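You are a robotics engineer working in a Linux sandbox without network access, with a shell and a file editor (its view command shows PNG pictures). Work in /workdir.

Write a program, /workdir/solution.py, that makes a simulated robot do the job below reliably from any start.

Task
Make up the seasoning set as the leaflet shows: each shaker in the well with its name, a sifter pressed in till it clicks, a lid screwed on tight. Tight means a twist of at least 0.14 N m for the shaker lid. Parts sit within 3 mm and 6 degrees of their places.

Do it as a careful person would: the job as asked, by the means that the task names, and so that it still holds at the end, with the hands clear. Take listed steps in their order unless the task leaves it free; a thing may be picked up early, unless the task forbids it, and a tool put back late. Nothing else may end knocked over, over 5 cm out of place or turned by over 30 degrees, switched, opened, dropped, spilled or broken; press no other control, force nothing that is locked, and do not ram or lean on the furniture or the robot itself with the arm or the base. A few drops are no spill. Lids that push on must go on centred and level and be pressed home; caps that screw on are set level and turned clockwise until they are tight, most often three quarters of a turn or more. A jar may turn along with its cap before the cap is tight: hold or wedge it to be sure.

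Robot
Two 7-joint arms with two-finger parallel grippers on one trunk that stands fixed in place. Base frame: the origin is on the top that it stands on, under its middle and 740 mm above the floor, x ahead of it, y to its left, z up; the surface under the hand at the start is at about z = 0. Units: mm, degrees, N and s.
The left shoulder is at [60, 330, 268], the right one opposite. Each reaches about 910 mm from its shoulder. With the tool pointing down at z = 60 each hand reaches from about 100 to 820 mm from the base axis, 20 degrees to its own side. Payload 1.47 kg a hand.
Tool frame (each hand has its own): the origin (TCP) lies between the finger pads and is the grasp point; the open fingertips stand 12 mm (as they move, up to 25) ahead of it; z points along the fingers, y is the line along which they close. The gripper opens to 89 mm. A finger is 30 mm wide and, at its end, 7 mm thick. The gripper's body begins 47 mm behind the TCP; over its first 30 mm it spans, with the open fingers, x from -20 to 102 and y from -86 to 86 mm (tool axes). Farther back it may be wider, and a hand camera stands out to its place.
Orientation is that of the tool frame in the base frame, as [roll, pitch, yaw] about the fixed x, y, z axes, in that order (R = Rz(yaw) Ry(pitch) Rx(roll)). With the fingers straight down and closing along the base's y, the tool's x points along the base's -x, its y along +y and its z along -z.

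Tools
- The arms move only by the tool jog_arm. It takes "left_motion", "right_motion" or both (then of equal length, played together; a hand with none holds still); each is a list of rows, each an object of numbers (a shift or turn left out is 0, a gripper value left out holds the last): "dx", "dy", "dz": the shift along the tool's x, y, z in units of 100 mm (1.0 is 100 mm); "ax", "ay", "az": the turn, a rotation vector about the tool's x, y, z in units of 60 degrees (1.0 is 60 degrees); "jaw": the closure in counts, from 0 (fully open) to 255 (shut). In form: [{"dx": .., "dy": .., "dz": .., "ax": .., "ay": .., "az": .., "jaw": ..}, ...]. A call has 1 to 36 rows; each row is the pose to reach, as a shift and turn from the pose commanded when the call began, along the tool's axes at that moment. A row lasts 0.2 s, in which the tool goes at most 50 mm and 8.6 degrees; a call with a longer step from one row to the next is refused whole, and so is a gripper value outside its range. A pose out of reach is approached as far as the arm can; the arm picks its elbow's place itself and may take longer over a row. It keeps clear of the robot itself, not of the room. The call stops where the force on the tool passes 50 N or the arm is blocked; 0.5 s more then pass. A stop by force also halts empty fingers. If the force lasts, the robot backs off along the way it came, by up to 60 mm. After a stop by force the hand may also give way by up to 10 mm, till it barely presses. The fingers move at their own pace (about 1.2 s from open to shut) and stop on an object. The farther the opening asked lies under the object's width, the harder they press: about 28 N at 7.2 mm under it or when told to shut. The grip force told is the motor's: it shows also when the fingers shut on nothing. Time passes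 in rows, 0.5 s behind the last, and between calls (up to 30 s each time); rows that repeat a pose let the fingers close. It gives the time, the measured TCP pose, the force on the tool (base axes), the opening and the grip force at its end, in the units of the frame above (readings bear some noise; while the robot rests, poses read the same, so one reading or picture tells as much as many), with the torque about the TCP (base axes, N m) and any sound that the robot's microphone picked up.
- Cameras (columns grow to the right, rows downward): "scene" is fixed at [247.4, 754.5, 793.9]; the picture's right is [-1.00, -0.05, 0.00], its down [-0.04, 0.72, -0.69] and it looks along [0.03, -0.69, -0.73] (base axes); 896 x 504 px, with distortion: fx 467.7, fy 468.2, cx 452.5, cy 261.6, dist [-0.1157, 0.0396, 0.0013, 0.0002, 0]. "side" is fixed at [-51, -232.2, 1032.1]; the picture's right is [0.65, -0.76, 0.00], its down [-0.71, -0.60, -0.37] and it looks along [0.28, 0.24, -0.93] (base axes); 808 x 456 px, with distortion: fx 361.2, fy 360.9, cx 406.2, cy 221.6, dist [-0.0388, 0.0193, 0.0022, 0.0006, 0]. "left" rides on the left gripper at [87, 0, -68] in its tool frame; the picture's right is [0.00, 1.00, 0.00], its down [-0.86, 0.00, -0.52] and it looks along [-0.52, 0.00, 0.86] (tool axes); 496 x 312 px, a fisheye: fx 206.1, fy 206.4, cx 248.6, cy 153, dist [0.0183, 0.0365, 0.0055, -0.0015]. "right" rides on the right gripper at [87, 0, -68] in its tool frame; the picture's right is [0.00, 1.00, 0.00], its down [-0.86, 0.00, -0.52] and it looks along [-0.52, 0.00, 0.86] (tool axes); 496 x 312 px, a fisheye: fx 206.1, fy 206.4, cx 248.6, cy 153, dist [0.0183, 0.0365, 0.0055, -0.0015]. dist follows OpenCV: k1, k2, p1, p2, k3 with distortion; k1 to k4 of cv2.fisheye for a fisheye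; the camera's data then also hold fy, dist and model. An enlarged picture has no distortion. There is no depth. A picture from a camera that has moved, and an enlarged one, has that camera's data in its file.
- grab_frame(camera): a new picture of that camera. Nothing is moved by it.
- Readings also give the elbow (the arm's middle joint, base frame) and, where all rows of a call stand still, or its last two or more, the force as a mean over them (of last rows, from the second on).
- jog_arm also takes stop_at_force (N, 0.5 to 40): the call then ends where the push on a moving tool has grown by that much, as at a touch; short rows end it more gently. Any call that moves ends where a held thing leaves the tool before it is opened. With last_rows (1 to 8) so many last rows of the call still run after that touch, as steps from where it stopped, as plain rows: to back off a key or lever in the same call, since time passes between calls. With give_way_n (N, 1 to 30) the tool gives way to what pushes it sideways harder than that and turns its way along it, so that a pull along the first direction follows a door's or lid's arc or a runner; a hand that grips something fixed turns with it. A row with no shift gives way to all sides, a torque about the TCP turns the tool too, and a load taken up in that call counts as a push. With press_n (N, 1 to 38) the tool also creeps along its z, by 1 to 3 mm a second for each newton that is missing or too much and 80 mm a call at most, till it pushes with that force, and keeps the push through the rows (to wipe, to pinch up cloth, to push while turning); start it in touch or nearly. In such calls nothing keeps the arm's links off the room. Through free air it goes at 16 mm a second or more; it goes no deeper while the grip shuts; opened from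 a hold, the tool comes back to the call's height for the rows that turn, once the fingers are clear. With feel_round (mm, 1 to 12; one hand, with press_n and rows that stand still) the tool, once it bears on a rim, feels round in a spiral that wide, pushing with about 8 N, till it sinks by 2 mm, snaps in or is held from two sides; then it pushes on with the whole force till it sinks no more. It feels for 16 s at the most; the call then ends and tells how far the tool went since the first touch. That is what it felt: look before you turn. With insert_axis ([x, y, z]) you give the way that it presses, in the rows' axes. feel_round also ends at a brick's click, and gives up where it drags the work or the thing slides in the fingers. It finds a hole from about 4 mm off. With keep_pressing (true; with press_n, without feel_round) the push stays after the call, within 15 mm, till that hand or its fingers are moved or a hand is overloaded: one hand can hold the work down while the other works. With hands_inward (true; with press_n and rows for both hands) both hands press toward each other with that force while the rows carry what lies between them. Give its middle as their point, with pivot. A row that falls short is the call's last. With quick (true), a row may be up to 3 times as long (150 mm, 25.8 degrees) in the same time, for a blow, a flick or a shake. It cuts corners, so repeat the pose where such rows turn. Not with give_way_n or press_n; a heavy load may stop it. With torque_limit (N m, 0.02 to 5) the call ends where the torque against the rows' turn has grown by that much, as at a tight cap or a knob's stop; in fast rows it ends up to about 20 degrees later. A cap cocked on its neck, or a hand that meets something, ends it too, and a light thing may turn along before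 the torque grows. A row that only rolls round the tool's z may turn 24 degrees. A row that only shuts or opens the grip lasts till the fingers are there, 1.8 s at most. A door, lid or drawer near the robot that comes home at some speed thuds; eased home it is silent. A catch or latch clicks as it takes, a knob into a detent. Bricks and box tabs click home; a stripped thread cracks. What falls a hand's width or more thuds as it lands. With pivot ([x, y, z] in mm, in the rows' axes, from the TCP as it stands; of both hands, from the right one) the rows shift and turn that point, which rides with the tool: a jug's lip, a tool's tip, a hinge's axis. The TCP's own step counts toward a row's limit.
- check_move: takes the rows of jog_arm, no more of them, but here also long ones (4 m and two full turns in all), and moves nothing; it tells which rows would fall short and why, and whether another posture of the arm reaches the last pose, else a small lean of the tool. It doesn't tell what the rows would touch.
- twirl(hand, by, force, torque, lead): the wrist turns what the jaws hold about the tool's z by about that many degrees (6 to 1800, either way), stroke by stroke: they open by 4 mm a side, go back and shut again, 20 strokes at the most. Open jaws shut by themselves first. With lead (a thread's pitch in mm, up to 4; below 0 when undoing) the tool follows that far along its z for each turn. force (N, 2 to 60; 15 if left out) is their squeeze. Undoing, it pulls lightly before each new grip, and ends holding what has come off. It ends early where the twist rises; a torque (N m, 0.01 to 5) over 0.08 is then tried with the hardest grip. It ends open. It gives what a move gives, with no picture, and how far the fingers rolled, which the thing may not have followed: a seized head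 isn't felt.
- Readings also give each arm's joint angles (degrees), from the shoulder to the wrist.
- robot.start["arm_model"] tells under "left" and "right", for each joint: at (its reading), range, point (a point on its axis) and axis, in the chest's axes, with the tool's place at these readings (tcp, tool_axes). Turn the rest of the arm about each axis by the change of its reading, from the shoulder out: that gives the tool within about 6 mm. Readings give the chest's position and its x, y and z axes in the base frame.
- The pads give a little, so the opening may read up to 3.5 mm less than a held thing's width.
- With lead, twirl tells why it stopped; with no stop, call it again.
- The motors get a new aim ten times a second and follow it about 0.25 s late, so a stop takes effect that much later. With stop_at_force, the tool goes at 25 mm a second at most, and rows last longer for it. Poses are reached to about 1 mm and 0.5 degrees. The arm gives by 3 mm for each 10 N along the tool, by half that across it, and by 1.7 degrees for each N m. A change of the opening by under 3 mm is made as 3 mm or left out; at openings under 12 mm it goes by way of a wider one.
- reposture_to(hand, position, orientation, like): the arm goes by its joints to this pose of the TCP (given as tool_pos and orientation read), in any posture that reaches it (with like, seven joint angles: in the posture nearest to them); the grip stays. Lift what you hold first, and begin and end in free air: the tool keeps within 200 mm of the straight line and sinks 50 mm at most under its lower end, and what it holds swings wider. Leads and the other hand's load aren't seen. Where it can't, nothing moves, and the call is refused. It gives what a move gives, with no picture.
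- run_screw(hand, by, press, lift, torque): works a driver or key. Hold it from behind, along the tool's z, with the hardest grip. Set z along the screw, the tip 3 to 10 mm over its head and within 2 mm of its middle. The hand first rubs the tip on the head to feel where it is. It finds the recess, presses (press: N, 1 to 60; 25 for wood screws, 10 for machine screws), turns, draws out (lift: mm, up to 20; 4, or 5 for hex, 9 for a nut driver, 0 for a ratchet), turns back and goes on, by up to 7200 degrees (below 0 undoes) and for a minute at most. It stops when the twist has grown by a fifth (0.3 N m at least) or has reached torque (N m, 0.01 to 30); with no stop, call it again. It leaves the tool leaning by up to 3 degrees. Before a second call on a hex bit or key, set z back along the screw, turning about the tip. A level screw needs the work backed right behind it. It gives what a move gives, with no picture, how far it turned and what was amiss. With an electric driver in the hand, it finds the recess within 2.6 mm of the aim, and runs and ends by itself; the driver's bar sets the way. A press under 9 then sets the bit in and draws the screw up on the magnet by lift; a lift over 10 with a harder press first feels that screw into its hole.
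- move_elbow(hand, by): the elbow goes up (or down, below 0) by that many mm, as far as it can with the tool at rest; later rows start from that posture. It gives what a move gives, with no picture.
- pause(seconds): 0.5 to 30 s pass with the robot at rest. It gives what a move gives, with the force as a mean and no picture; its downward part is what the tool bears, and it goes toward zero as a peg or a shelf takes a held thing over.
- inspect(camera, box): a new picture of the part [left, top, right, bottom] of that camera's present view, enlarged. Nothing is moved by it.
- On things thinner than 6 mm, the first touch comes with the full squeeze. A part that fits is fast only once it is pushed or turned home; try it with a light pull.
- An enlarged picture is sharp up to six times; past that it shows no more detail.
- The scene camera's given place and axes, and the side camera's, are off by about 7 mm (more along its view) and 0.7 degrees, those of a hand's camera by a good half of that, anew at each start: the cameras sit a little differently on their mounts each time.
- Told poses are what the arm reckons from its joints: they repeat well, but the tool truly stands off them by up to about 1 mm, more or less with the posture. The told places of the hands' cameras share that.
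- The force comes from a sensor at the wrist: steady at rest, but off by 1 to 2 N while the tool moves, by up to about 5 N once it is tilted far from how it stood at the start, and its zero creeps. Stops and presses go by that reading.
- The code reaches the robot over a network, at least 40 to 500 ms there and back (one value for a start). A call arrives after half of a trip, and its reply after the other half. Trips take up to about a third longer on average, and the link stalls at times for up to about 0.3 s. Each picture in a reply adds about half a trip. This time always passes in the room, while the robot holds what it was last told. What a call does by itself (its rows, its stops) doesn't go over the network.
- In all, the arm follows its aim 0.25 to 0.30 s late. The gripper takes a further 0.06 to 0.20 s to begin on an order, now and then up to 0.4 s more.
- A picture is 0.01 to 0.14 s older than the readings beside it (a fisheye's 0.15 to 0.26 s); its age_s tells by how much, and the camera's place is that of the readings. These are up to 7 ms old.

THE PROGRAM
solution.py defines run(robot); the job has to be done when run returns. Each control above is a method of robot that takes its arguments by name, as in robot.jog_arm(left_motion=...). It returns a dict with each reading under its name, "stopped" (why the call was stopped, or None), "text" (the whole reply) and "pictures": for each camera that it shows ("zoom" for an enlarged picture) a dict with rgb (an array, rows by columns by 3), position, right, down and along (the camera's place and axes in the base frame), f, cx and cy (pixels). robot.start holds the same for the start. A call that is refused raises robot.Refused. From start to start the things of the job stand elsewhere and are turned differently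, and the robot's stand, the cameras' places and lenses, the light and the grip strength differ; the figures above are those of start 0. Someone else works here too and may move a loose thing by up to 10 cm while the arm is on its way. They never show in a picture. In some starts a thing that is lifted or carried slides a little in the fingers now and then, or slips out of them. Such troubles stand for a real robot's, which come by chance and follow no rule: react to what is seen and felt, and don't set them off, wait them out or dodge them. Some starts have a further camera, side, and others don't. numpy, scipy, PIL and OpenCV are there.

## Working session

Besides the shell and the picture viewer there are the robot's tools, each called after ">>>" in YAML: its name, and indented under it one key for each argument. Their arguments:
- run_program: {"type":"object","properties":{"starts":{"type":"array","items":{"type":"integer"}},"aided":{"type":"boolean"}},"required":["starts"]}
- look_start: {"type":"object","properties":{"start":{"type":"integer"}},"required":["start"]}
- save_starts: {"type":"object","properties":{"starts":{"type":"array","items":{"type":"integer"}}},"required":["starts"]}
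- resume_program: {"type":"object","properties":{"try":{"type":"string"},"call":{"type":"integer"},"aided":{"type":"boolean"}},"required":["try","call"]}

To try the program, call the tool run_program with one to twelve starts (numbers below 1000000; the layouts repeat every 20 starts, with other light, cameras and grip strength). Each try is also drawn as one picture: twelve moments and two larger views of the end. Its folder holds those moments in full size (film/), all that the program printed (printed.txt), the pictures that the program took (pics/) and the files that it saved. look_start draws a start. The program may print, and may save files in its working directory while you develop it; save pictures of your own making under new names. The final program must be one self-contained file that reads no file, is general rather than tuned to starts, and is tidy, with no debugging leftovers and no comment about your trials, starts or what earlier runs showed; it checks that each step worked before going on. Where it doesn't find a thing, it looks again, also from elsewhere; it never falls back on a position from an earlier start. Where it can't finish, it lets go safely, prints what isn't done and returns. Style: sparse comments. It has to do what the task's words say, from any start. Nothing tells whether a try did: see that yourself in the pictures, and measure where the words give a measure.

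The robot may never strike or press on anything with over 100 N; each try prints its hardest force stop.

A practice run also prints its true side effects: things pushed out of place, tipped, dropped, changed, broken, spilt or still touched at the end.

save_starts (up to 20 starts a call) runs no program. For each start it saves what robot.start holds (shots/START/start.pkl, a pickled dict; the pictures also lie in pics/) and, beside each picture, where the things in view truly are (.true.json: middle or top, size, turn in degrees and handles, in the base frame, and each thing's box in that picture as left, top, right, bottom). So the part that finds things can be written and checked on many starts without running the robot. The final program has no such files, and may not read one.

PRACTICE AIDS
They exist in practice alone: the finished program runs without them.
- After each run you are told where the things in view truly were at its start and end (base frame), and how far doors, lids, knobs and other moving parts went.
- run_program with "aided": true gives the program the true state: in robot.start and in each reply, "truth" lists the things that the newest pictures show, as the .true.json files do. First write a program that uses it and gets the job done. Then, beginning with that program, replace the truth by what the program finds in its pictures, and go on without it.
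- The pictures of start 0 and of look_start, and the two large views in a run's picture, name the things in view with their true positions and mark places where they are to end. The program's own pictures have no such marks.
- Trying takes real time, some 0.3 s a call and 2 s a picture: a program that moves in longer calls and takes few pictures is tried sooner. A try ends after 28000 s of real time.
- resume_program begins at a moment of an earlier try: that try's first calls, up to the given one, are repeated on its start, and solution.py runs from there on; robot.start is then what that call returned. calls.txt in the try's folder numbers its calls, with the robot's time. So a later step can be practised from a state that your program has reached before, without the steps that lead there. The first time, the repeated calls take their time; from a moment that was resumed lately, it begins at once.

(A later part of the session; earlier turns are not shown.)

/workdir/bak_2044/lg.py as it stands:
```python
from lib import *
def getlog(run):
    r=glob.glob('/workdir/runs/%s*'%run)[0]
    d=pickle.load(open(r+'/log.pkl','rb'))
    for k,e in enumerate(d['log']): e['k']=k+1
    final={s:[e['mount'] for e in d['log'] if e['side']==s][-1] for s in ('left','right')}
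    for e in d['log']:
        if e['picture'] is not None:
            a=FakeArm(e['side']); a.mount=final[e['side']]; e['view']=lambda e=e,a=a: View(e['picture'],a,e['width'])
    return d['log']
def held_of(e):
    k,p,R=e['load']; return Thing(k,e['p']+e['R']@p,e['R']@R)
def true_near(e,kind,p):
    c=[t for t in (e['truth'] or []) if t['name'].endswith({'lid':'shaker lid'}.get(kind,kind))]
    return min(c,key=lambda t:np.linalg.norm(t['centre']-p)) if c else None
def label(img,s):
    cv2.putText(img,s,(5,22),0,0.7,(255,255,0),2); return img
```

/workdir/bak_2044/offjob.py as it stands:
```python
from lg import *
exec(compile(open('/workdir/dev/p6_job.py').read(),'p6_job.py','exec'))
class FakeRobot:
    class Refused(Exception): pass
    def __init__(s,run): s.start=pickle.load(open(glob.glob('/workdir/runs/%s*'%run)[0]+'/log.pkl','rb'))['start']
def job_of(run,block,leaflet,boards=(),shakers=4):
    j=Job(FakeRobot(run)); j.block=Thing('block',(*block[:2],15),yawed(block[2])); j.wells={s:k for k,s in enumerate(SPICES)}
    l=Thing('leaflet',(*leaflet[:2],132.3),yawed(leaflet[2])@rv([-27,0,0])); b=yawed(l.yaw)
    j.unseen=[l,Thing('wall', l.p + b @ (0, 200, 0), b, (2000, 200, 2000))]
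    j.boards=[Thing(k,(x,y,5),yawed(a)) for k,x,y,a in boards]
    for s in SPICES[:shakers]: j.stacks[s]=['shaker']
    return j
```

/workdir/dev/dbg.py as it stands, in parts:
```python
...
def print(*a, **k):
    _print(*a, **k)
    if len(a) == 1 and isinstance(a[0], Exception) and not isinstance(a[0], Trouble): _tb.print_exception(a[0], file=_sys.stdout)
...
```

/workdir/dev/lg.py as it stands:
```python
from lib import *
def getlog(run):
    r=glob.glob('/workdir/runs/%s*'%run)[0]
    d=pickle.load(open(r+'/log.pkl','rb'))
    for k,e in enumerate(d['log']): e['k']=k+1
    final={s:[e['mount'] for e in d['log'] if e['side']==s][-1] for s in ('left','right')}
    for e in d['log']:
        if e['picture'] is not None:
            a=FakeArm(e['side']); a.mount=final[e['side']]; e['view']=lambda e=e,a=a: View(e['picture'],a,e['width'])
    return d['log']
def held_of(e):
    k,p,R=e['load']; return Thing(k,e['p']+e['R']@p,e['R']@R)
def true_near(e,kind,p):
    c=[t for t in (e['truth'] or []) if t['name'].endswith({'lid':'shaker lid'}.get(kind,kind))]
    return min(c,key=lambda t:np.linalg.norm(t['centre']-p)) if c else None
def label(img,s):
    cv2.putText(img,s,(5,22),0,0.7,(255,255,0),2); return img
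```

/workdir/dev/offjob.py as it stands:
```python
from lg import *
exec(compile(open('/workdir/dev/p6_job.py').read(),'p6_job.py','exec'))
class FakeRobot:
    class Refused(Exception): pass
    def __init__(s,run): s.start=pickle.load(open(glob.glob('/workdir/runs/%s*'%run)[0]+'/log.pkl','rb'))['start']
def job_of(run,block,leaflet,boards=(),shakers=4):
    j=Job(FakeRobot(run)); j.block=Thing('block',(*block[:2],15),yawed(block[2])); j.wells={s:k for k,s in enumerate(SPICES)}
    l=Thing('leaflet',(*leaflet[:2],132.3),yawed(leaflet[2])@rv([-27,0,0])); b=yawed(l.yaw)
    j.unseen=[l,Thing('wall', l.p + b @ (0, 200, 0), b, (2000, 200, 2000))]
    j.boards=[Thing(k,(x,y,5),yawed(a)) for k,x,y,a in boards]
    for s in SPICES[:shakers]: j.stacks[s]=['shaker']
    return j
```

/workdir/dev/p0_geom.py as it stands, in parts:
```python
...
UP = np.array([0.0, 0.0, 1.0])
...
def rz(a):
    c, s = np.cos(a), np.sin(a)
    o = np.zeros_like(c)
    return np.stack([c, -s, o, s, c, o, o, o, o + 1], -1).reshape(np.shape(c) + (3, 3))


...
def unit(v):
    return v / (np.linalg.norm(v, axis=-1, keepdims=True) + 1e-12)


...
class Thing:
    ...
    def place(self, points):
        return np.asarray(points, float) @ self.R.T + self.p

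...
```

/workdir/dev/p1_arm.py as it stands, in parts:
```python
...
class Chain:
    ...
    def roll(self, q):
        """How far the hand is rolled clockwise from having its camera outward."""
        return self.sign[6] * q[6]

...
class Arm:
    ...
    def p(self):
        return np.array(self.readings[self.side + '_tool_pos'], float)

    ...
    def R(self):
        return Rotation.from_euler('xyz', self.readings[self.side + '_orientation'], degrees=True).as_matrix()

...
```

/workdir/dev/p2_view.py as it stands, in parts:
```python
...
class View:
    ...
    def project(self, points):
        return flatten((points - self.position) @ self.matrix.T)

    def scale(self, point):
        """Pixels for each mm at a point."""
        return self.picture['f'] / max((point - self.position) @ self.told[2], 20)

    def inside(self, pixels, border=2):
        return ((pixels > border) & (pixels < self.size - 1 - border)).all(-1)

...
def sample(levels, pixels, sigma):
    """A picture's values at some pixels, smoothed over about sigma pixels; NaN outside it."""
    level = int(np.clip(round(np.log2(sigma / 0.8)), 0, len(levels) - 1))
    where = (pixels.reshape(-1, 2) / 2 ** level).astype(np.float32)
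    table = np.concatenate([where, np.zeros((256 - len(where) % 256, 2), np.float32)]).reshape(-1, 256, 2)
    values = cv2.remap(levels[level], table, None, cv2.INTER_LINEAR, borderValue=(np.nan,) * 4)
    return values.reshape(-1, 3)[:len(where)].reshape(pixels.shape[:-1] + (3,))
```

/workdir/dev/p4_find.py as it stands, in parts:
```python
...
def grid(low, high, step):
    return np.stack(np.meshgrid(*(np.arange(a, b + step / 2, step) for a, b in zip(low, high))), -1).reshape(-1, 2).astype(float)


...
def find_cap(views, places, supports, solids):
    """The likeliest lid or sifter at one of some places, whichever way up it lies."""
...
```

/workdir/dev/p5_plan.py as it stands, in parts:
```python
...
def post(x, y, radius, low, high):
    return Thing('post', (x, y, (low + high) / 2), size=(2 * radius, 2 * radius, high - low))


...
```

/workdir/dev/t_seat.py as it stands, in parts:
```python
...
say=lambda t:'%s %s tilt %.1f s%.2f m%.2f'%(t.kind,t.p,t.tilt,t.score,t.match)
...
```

View /workdir/pics/m.png

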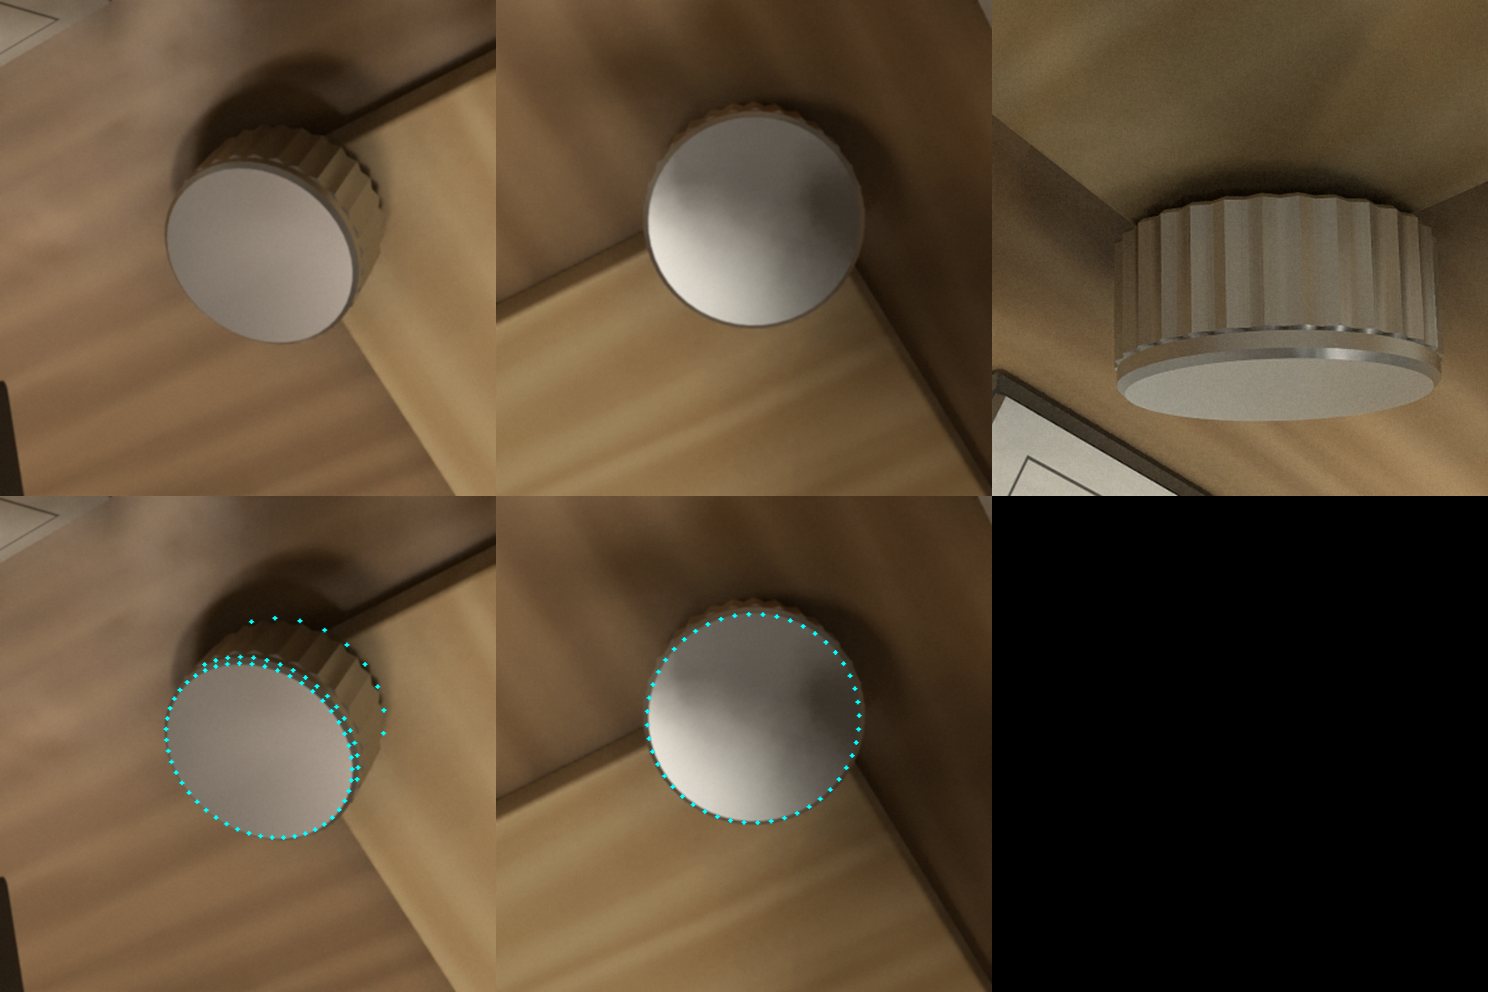

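```bash
cd /workdir/dev; cat capdata.py | head -40; cat > t_sm.py <<'P'
from t_seat import *
from capdata import caps
import os
def feats(lid,views):
    out=[]
    for view in views:
        shown=unit(view.position - lid.p) @ lid.R[:, 2]*view.inside(view.project(lid.p))
        rings = np.multiply.outer((11, 13, 15, 16.5), rz(np.arange(90) * np.pi / 45)[:, :, 0]) + np.sign(shown) * lid.half[2] * UP
        light = sample(view.tinted, view.project(lid.place(rings)), 0.5 * view.scale(lid.p))[..., 0]
        a=np.abs(light - np.roll(light, 2, 1)).mean()
        b=np.abs(light - (np.roll(light, 2, 1)+np.roll(light, -2, 1))/2).mean()
        rad=np.multiply.outer(np.arange(2,17.1,1.), rz(np.arange(45) * np.pi / 22.5)[:, :, 0]) + np.sign(shown) * lid.half[2] * UP
        l2=sample(view.tinted, view.project(lid.place(rad)), 0.5 * view.scale(lid.p))[..., 0]
        c=np.abs(l2[1:-1]-(l2[2:]+l2[:-2])/2).mean()
        out.append((round(float(shown),2),round(float(a),3),round(float(b),3),round(float(c),3)))
    return out
if __name__=='__main__':
    D=[]
    for r in sorted(glob.glob('/workdir/runs/01[7-9]_*')+glob.glob('/workdir/runs/02*')):
        if not os.path.exists(r+'/log.pkl'): continue
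        L=getlog(os.path.basename(r)); pk=[e for e in L if e['picture'] is not None and 'examine' in e['where']]
        for a,b in zip(pk[::2],pk[1::2]):
            va,vb=a['view'](),b['view']()
            ls=[t for t in b['truth'] or [] if t['name']=='shaker lid' and np.abs(vb.project(np.array(t['centre']))-248).max()<90 and np.abs(va.project(np.array(t['centre']))-248).max()<90]
            if not ls: continue
            t=ls[0]; p=np.array(t['centre']); sup=[post(*p[:2],60,-10,max(p[2]-10,0) if t['tilt']<5 or t['tilt']>175 else 3)]
            c=find_cap([va,vb],grid(p[:2]-3,p[:2]+3,3),sup,[])
            print(os.path.basename(r),a['k'],'true tilt',t['tilt'],say(c),feats(c,[va,vb]),flush=True)
P
timeout 550 python3 t_sm.py | cut -c1-200
```

```text
from lg import *
def _v(x):
    a=FakeArm(x[2]); a.mount=x[1]; return View(x[0],a,89)
def caps():
    D=pickle.load(open('caps.pkl','rb'))
    for d in D: d['near']=[_v(x) for x in d['near']]; d['far']=[_v(x) for x in d['far']]
    return D
017_start0 635 true tilt 0 lid [ 427.96 -276.84   20.23] tilt 1.2 s1.22 m0.90 [(0.86, 0.0, 0.0, 0.0), (0.86, 0.011, 0.001, 0.001)]
017_start0 665 true tilt 0 lid [ 424.09 -144.21   20.15] tilt 1.2 s1.12 m0.81 [(0.86, 0.0, 0.0, 0.0), (0.86, 0.013, 0.003, 0.001)]
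017_start0 693 true tilt 0 lid [ 298.06 -275.85   20.85] tilt 0.9 s1.10 m0.83 [(0.86, 0.0, 0.0, 0.0), (0.86, 0.016, 0.003, 0.001)]
017_start0 726 true tilt 20 lid [ 220.19 -322.45   17.02] tilt 20.0 s1.04 m0.79 [(0.8, 0.008, 0.002, 0.001), (0.63, 0.003, 0.002, 0.001)]
017_start0 752 true tilt 0 lid [ 365.08 -286.95   20.25] tilt 0.5 s1.02 m0.74 [(0.86, 0.001, 0.0, 0.0), (0.85, 0.01, 0.002, 0.001)]
017_start13 838 true tilt 0 lid [378.55 -79.41  20.3 ] tilt 0.5 s1.23 m0.93 [(0.86, 0.019, 0.009, 0.003), (0.86, 0.006, 0.003, 0.002)]
017_start13 871 true tilt 0 lid [ 362.85 -215.13   20.66] tilt 0.2 s1.11 m0.85 [(0.86, 0.01, 0.004, 0.003), (0.86, 0.012, 0.007, 0.005)]
017_start14 456 true tilt 0 lid [ 313.34 -118.49   20.23] tilt 4.6 s1.04 m0.78 [(0.88, 0.019, 0.01, 0.004), (0.89, 0.008, 0.005, 0.003)]
017_start14 529 true tilt 0 lid [185.28  16.22  10.1 ] tilt 4.1 s1.05 m0.75 [(0.88, 0.009, 0.005, 0.003), (0.87, 0.015, 0.005, 0.002)]
017_start14 601 true tilt 0 lid [185.38  14.88  10.84] tilt 2.7 s1.03 m0.74 [(0.87, 0.012, 0.005, 0.003), (0.87, 0.022, 0.011, 0.005)]
017_start14 671 true tilt 0 lid [185.53  30.17  10.54] tilt 4.6 s1.05 m0.76 [(0.88, 0.009, 0.005, 0.003), (0.88, 0.018, 0.011, 0.004)]
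017_start14 743 true tilt 0 lid [366.23 360.31  20.43] tilt 0.1 s1.24 m0.96 [(0.85, 0.012, 0.005, 0.002), (0.85, 0.015, 0.004, 0.002)]
017_start14 813 true tilt 0 lid [185.51  29.54  10.24] tilt 4.7 s1.08 m0.76 [(0.88, 0.013, 0.004, 0.002), (0.89, 0.009, 0.006, 0.003)]
017_start14 882 true tilt 0 lid [185.05  14.97  10.25] tilt 4.9 s1.07 m0.77 [(0.88, 0.009, 0.005, 0.003), (0.88, 0.015, 0.005, 0.002)]
017_start14 953 true tilt 0 lid [184.83  15.24  10.61] tilt 3.6 s1.04 m0.74 [(0.87, 0.01, 0.005, 0.002), (0.88, 0.022, 0.011, 0.005)]
017_start3 458 true tilt 0 lid [ 400.34 -167.54   20.94] tilt 0.3 s1.25 m0.94 [(0.86, 0.013, 0.003, 0.001), (0.86, 0.007, 0.002, 0.0)]
017_start3 492 true tilt 0 lid [ 325.87 -285.96   20.65] tilt 0.3 s1.12 m0.89 [(0.86, 0.015, 0.003, 0.001), (0.85, 0.011, 0.003, 0.001)]
017_start3 526 true tilt 0 lid [ 407.47 -307.42   20.77] tilt 0.3 s1.25 m0.92 [(0.86, 0.013, 0.001, 0.001), (0.86, 0.013, 0.001, 0.0)]
017_start3 559 true tilt 0 lid [ 192.74 -272.66   10.56] tilt 0.4 s1.25 m0.92 [(0.86, 0.012, 0.002, 0.001), (0.86, 0.006, 0.001, 0.0)]
017_start3 594 true tilt 0 lid [ 335.24 -208.14   21.02] tilt 0.3 s1.24 m0.94 [(0.86, 0.024, 0.004, 0.001), (0.86, 0.007, 0.001, 0.001)]
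018_start16 250 true tilt 21 lid [ 203.08 -194.21   18.03] tilt 20.6 s1.17 m0.88 [(0.81, 0.005, 0.002, 0.001), (0.64, 0.005, 0.003, 0.001)]
018_start16 309 true tilt 0 lid [ 281.84 -171.57   22.29] tilt 0.6 s1.04 m0.81 [(0.98, 0.007, 0.004, 0.002), (0.85, 0.005, 0.003, 0.001)]
018_start16 360 true tilt 0 lid [322.55 -32.02  20.89] tilt 0.6 s1.20 m0.90 [(0.85, 0.004, 0.002, 0.001), (0.85, 0.017, 0.005, 0.002)]
018_start16 416 true tilt 0 lid [388.45 -16.74  20.84] tilt 2.6 s1.00 m0.76 [(0.86, 0.004, 0.002, 0.001), (0.89, 0.02, 0.004, 0.002)]
018_start2 249 true tilt 0 lid [ 239.8  -274.33   19.93] tilt 0.4 s1.10 m0.81 [(0.63, 0.002, 0.001, 0.001), (0.63, 0.002, 0.002, 0.001)]
018_start2 274 true tilt 0 lid [ 319.07 -318.75   20.8 ] tilt 0.4 s1.29 m0.95 [(0.86, 0.01, 0.002, 0.001), (0.87, 0.012, 0.002, 0.001)]
018_start2 328 true tilt 0 lid [ 399.32 -108.21   20.09] tilt 5.1 s0.99 m0.75 [(0.89, 0.007, 0.003, 0.001), (0.88, 0.004, 0.002, 0.001)]
018_start2 381 true tilt 0 lid [ 404.39 -299.77   20.86] tilt 0.4 s1.19 m0.91 [(0.86, 0.009, 0.001, 0.001), (0.87, 0.013, 0.004, 0.002)]
018_start8 270 true tilt 24 lid [286.     2.4   18.29] tilt 24.2 s1.05 m0.76 [(0.62, 0.016, 0.006, 0.003), (0.92, 0.025, 0.011, 0.005)]
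018_start8 342 true tilt 20 lid [ 343.6  -204.41   16.87] tilt 20.0 s1.11 m0.84 [(0.91, 0.009, 0.002, 0.001), (0.94, 0.013, 0.004, 0.002)]
018_start8 467 true tilt 0 lid [  86.24 -215.71    9.33] tilt 2.2 s0.95 m0.65 [(0.66, 0.01, 0.005, 0.003), (0.65, 0.007, 0.005, 0.003)]
018_start8 486 true tilt 20 lid [ 183.96 -234.87   17.24] tilt 20.0 s1.16 m0.86 [(0.8, 0.006, 0.003, 0.002), (0.61, 0.004, 0.003, 0.002)]
018_start9 263 true tilt 20 lid [ 347.44 -285.14   18.25] tilt 20.6 s1.13 m0.85 [(0.64, 0.007, 0.005, 0.003), (0.88, 0.006, 0.005, 0.003)]
018_start9 323 true tilt 17 lid [ 162.39 -273.4    16.66] tilt 17.2 s1.12 m0.85 [(0.37, 0.011, 0.004, 0.002), (0.56, 0.007, 0.004, 0.003)]
018_start9 401 true tilt 0 lid [341.32 -69.68  20.1 ] tilt 0.6 s1.16 m0.88 [(0.86, 0.017, 0.01, 0.004), (0.86, 0.014, 0.005, 0.003)]
018_start9 461 true tilt 0 lid [ 247.86 -271.93   19.73] tilt 3.3 s1.06 m0.77 [(0.67, 0.006, 0.003, 0.002), (0.67, 0.005, 0.003, 0.002)]
020_start201 502 true tilt 0 lid [ 207.05 -262.65   20.26] tilt 0.1 s1.15 m0.87 [(0.86, 0.009, 0.001, 0.001), (0.87, 0.004, 0.003, 0.001)]
020_start201 537 true tilt 0 lid [ 202.27 -136.06   19.89] tilt 3.4 s0.94 m0.72 [(0.86, 0.006, 0.003, 0.002), (0.88, 0.006, 0.004, 0.002)]
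020_start201 576 true tilt 0 lid [ 371.85 -193.67   20.12] tilt 0.4 s1.18 m0.90 [(0.87, 0.013, 0.002, 0.001), (0.87, 0.006, 0.003, 0.002)]
020_start201 610 true tilt 0 lid [ 304.28 -265.4    21.  ] tilt 0.2 s1.13 m0.85 [(0.86, 0.012, 0.001, 0.001), (0.86, 0.006, 0.003, 0.002)]
020_start201 638 true tilt 20 lid [376.73 -56.61  17.41] tilt 20.3 s1.17 m0.87 [(0.82, 0.012, 0.002, 0.001), (0.98, 0.058, 0.01, 0.003)]
020_start201 669 true tilt 90 lid [ 349.5  -104.99   31.5 ] tilt 88.7 s0.62 m0.71 [(0.38, 0.018, 0.005, 0.002), (0.39, 0.011, 0.004, 0.002)]
020_start201 703 true tilt 0 lid [ 337.82 -122.26   20.79] tilt 0.2 s1.16 m0.90 [(0.87, 0.018, 0.003, 0.001), (0.86, 0.005, 0.003, 0.002)]
020_start201 737 true tilt 0 lid [277.38 -97.14  20.2 ] tilt 0.9 s1.16 m0.87 [(0.85, 0.013, 0.008, 0.003), (0.86, 0.006, 0.004, 0.002)]
020_start205 508 true tilt 0 lid [ 397.2  -116.54   20.53] tilt 0.5 s1.06 m0.85 [(0.86, 0.008, 0.005, 0.003), (0.86, 0.009, 0.005, 0.003)]
020_start205 538 true tilt 0 lid [ 319.34 -219.55   20.29] tilt 0.3 s1.18 m0.90 [(0.86, 0.007, 0.004, 0.003), (0.86, 0.012, 0.003, 0.001)]
020_start205 576 true tilt 0 lid [ 257.81 -155.33   20.71] tilt 4.9 s1.01 m0.78 [(0.88, 0.021, 0.008, 0.004), (0.87, 0.005, 0.003, 0.002)]
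020_start205 611 true tilt 18 lid [430.43   0.81  17.12] tilt 17.7 s1.23 m0.92 [(0.9, 0.015, 0.004, 0.002), (0.67, 0.008, 0.002, 0.001)]
020_start205 648 true tilt 0 lid [487.15  -2.84  10.63] tilt 0.3 s1.23 m0.90 [(0.86, 0.006, 0.002, 0.001), (0.86, 0.007, 0.004, 0.002)]
020_start212 556 true tilt 0 lid [ 417.77 -235.91   19.96] tilt 0.6 s1.15 m0.87 [(0.85, 0.013, 0.004, 0.002), (0.86, 0.014, 0.002, 0.001)]
020_start212 586 true tilt 0 lid [ 413.17 -332.45   19.93] tilt 0.1 s1.08 m0.85 [(0.85, 0.016, 0.004, 0.002), (0.85, 0.01, 0.003, 0.001)]
020_start212 617 true tilt 0 lid [ 332.92 -293.72   19.85] tilt 0.4 s1.16 m0.89 [(0.85, 0.006, 0.003, 0.002), (0.86, 0.014, 0.002, 0.001)]
020_start212 653 true tilt 0 lid [ 187.18 -306.63   10.31] tilt 0.2 s1.17 m0.85 [(0.62, 0.005, 0.002, 0.001), (0.63, 0.006, 0.001, 0.001)]
020_start212 677 true tilt 0 lid [ 350.13 -252.73   19.88] tilt 0.2 s1.09 m0.82 [(0.85, 0.009, 0.003, 0.002), (0.85, 0.016, 0.003, 0.001)]
020_start213 569 true tilt 0 lid [377.67 -80.59  19.58] tilt 4.0 s1.02 m0.75 [(0.87, 0.012, 0.006, 0.003), (0.89, 0.035, 0.01, 0.005)]
020_start213 605 true tilt 0 lid [ 361.78 -212.47   20.18] tilt 0.4 s1.17 m0.89 [(0.85, 0.008, 0.002, 0.001), (0.85, 0.014, 0.006, 0.003)]
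020_start213 647 true tilt 90 lid [424.1  -90.39  22.45] tilt 92.0 s0.93 m0.70 [(-0.52, 0.02, 0.009, 0.005), (-0.2, 0.029, 0.012, 0.006)]
020_start213 675 true tilt 0 lid [ 352.66 -120.91   20.42] tilt 0.3 s1.03 m0.79 [(0.86, 0.006, 0.004, 0.002), (0.86, 0.009, 0.006, 0.003)]
020_start213 715 true tilt 0 lid [ 169.05 -239.32   20.31] tilt 0.3 s1.15 m0.87 [(0.85, 0.008, 0.002, 0.001), (0.85, 0.005, 0.004, 0.003)]
020_start213 748 true tilt 0 lid [ 273.72 -120.31   20.15] tilt 0.8 s1.12 m0.87 [(0.86, 0.015, 0.006, 0.003), (0.87, 0.007, 0.004, 0.003)]
020_start213 787 true tilt 0 lid [ 271.   -254.57   20.17] tilt 0.3 s1.08 m0.84 [(0.98, 0.01, 0.006, 0.004), (0.62, 0.004, 0.003, 0.002)]
```

```bash
cd /workdir/dev && wc -l *.py && cat build.sh
```

```text
    65 base.py
    12 calls.py
     7 capdata.py
    47 collect.py
     3 data.py
    81 dbg.py
    14 drops.py
    26 e1.py
    37 e_reach.py
    12 ed.py
    25 exp.py
    20 fake.py
    55 kin.py
    17 lg.py
    36 lib.py
    10 mont.py
    12 offjob.py
   192 p0_geom.py
   275 p1_arm.py
    60 p2_view.py
   213 p3_fit.py
   232 p4_find.py
   165 p5_plan.py
   501 p6_job.py
    12 show.py
     8 sm.py
    66 stray.py
     8 t1.py
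    17 t2.py
     7 t_a.py
    19 t_c2.py
    18 t_c3.py
    16 t_c4.py
    18 t_c5.py
    12 t_cal.py
    23 t_caps.py
    21 t_find.py
    17 t_flip.py
    14 t_fol.py
    14 t_held.py
    11 t_ins.py
    18 t_jumps.py
    12 t_lab.py
    12 t_lab2.py
    42 t_lid.py
     8 t_loads.py
    14 t_read.py
    48 t_reg.py
    35 t_reg2.py
    24 t_seat.py
    18 t_self.py
    22 t_self2.py
    20 t_self3.py
    23 t_sh.py
    20 t_sh2.py
    28 t_sm.py
    49 x_drop.py
     7 x_head.py
    12 x_release.py
    54 x_stress.py
  2884 total
#!/bin/bash
# build.sh [debug files...]
cd /workdir/dev
python3 - "$@" <<'P'
import sys, glob
parts=[open(f).read().strip('\n') for f in sorted(glob.glob('p[0-9]_*.py'))+sys.argv[1:]]
open('/workdir/solution.py','w').write('\n\n\n'.join(parts)+'\n')
P
python3 -m py_compile /workdir/solution.py && wc -l /workdir/solution.py
```

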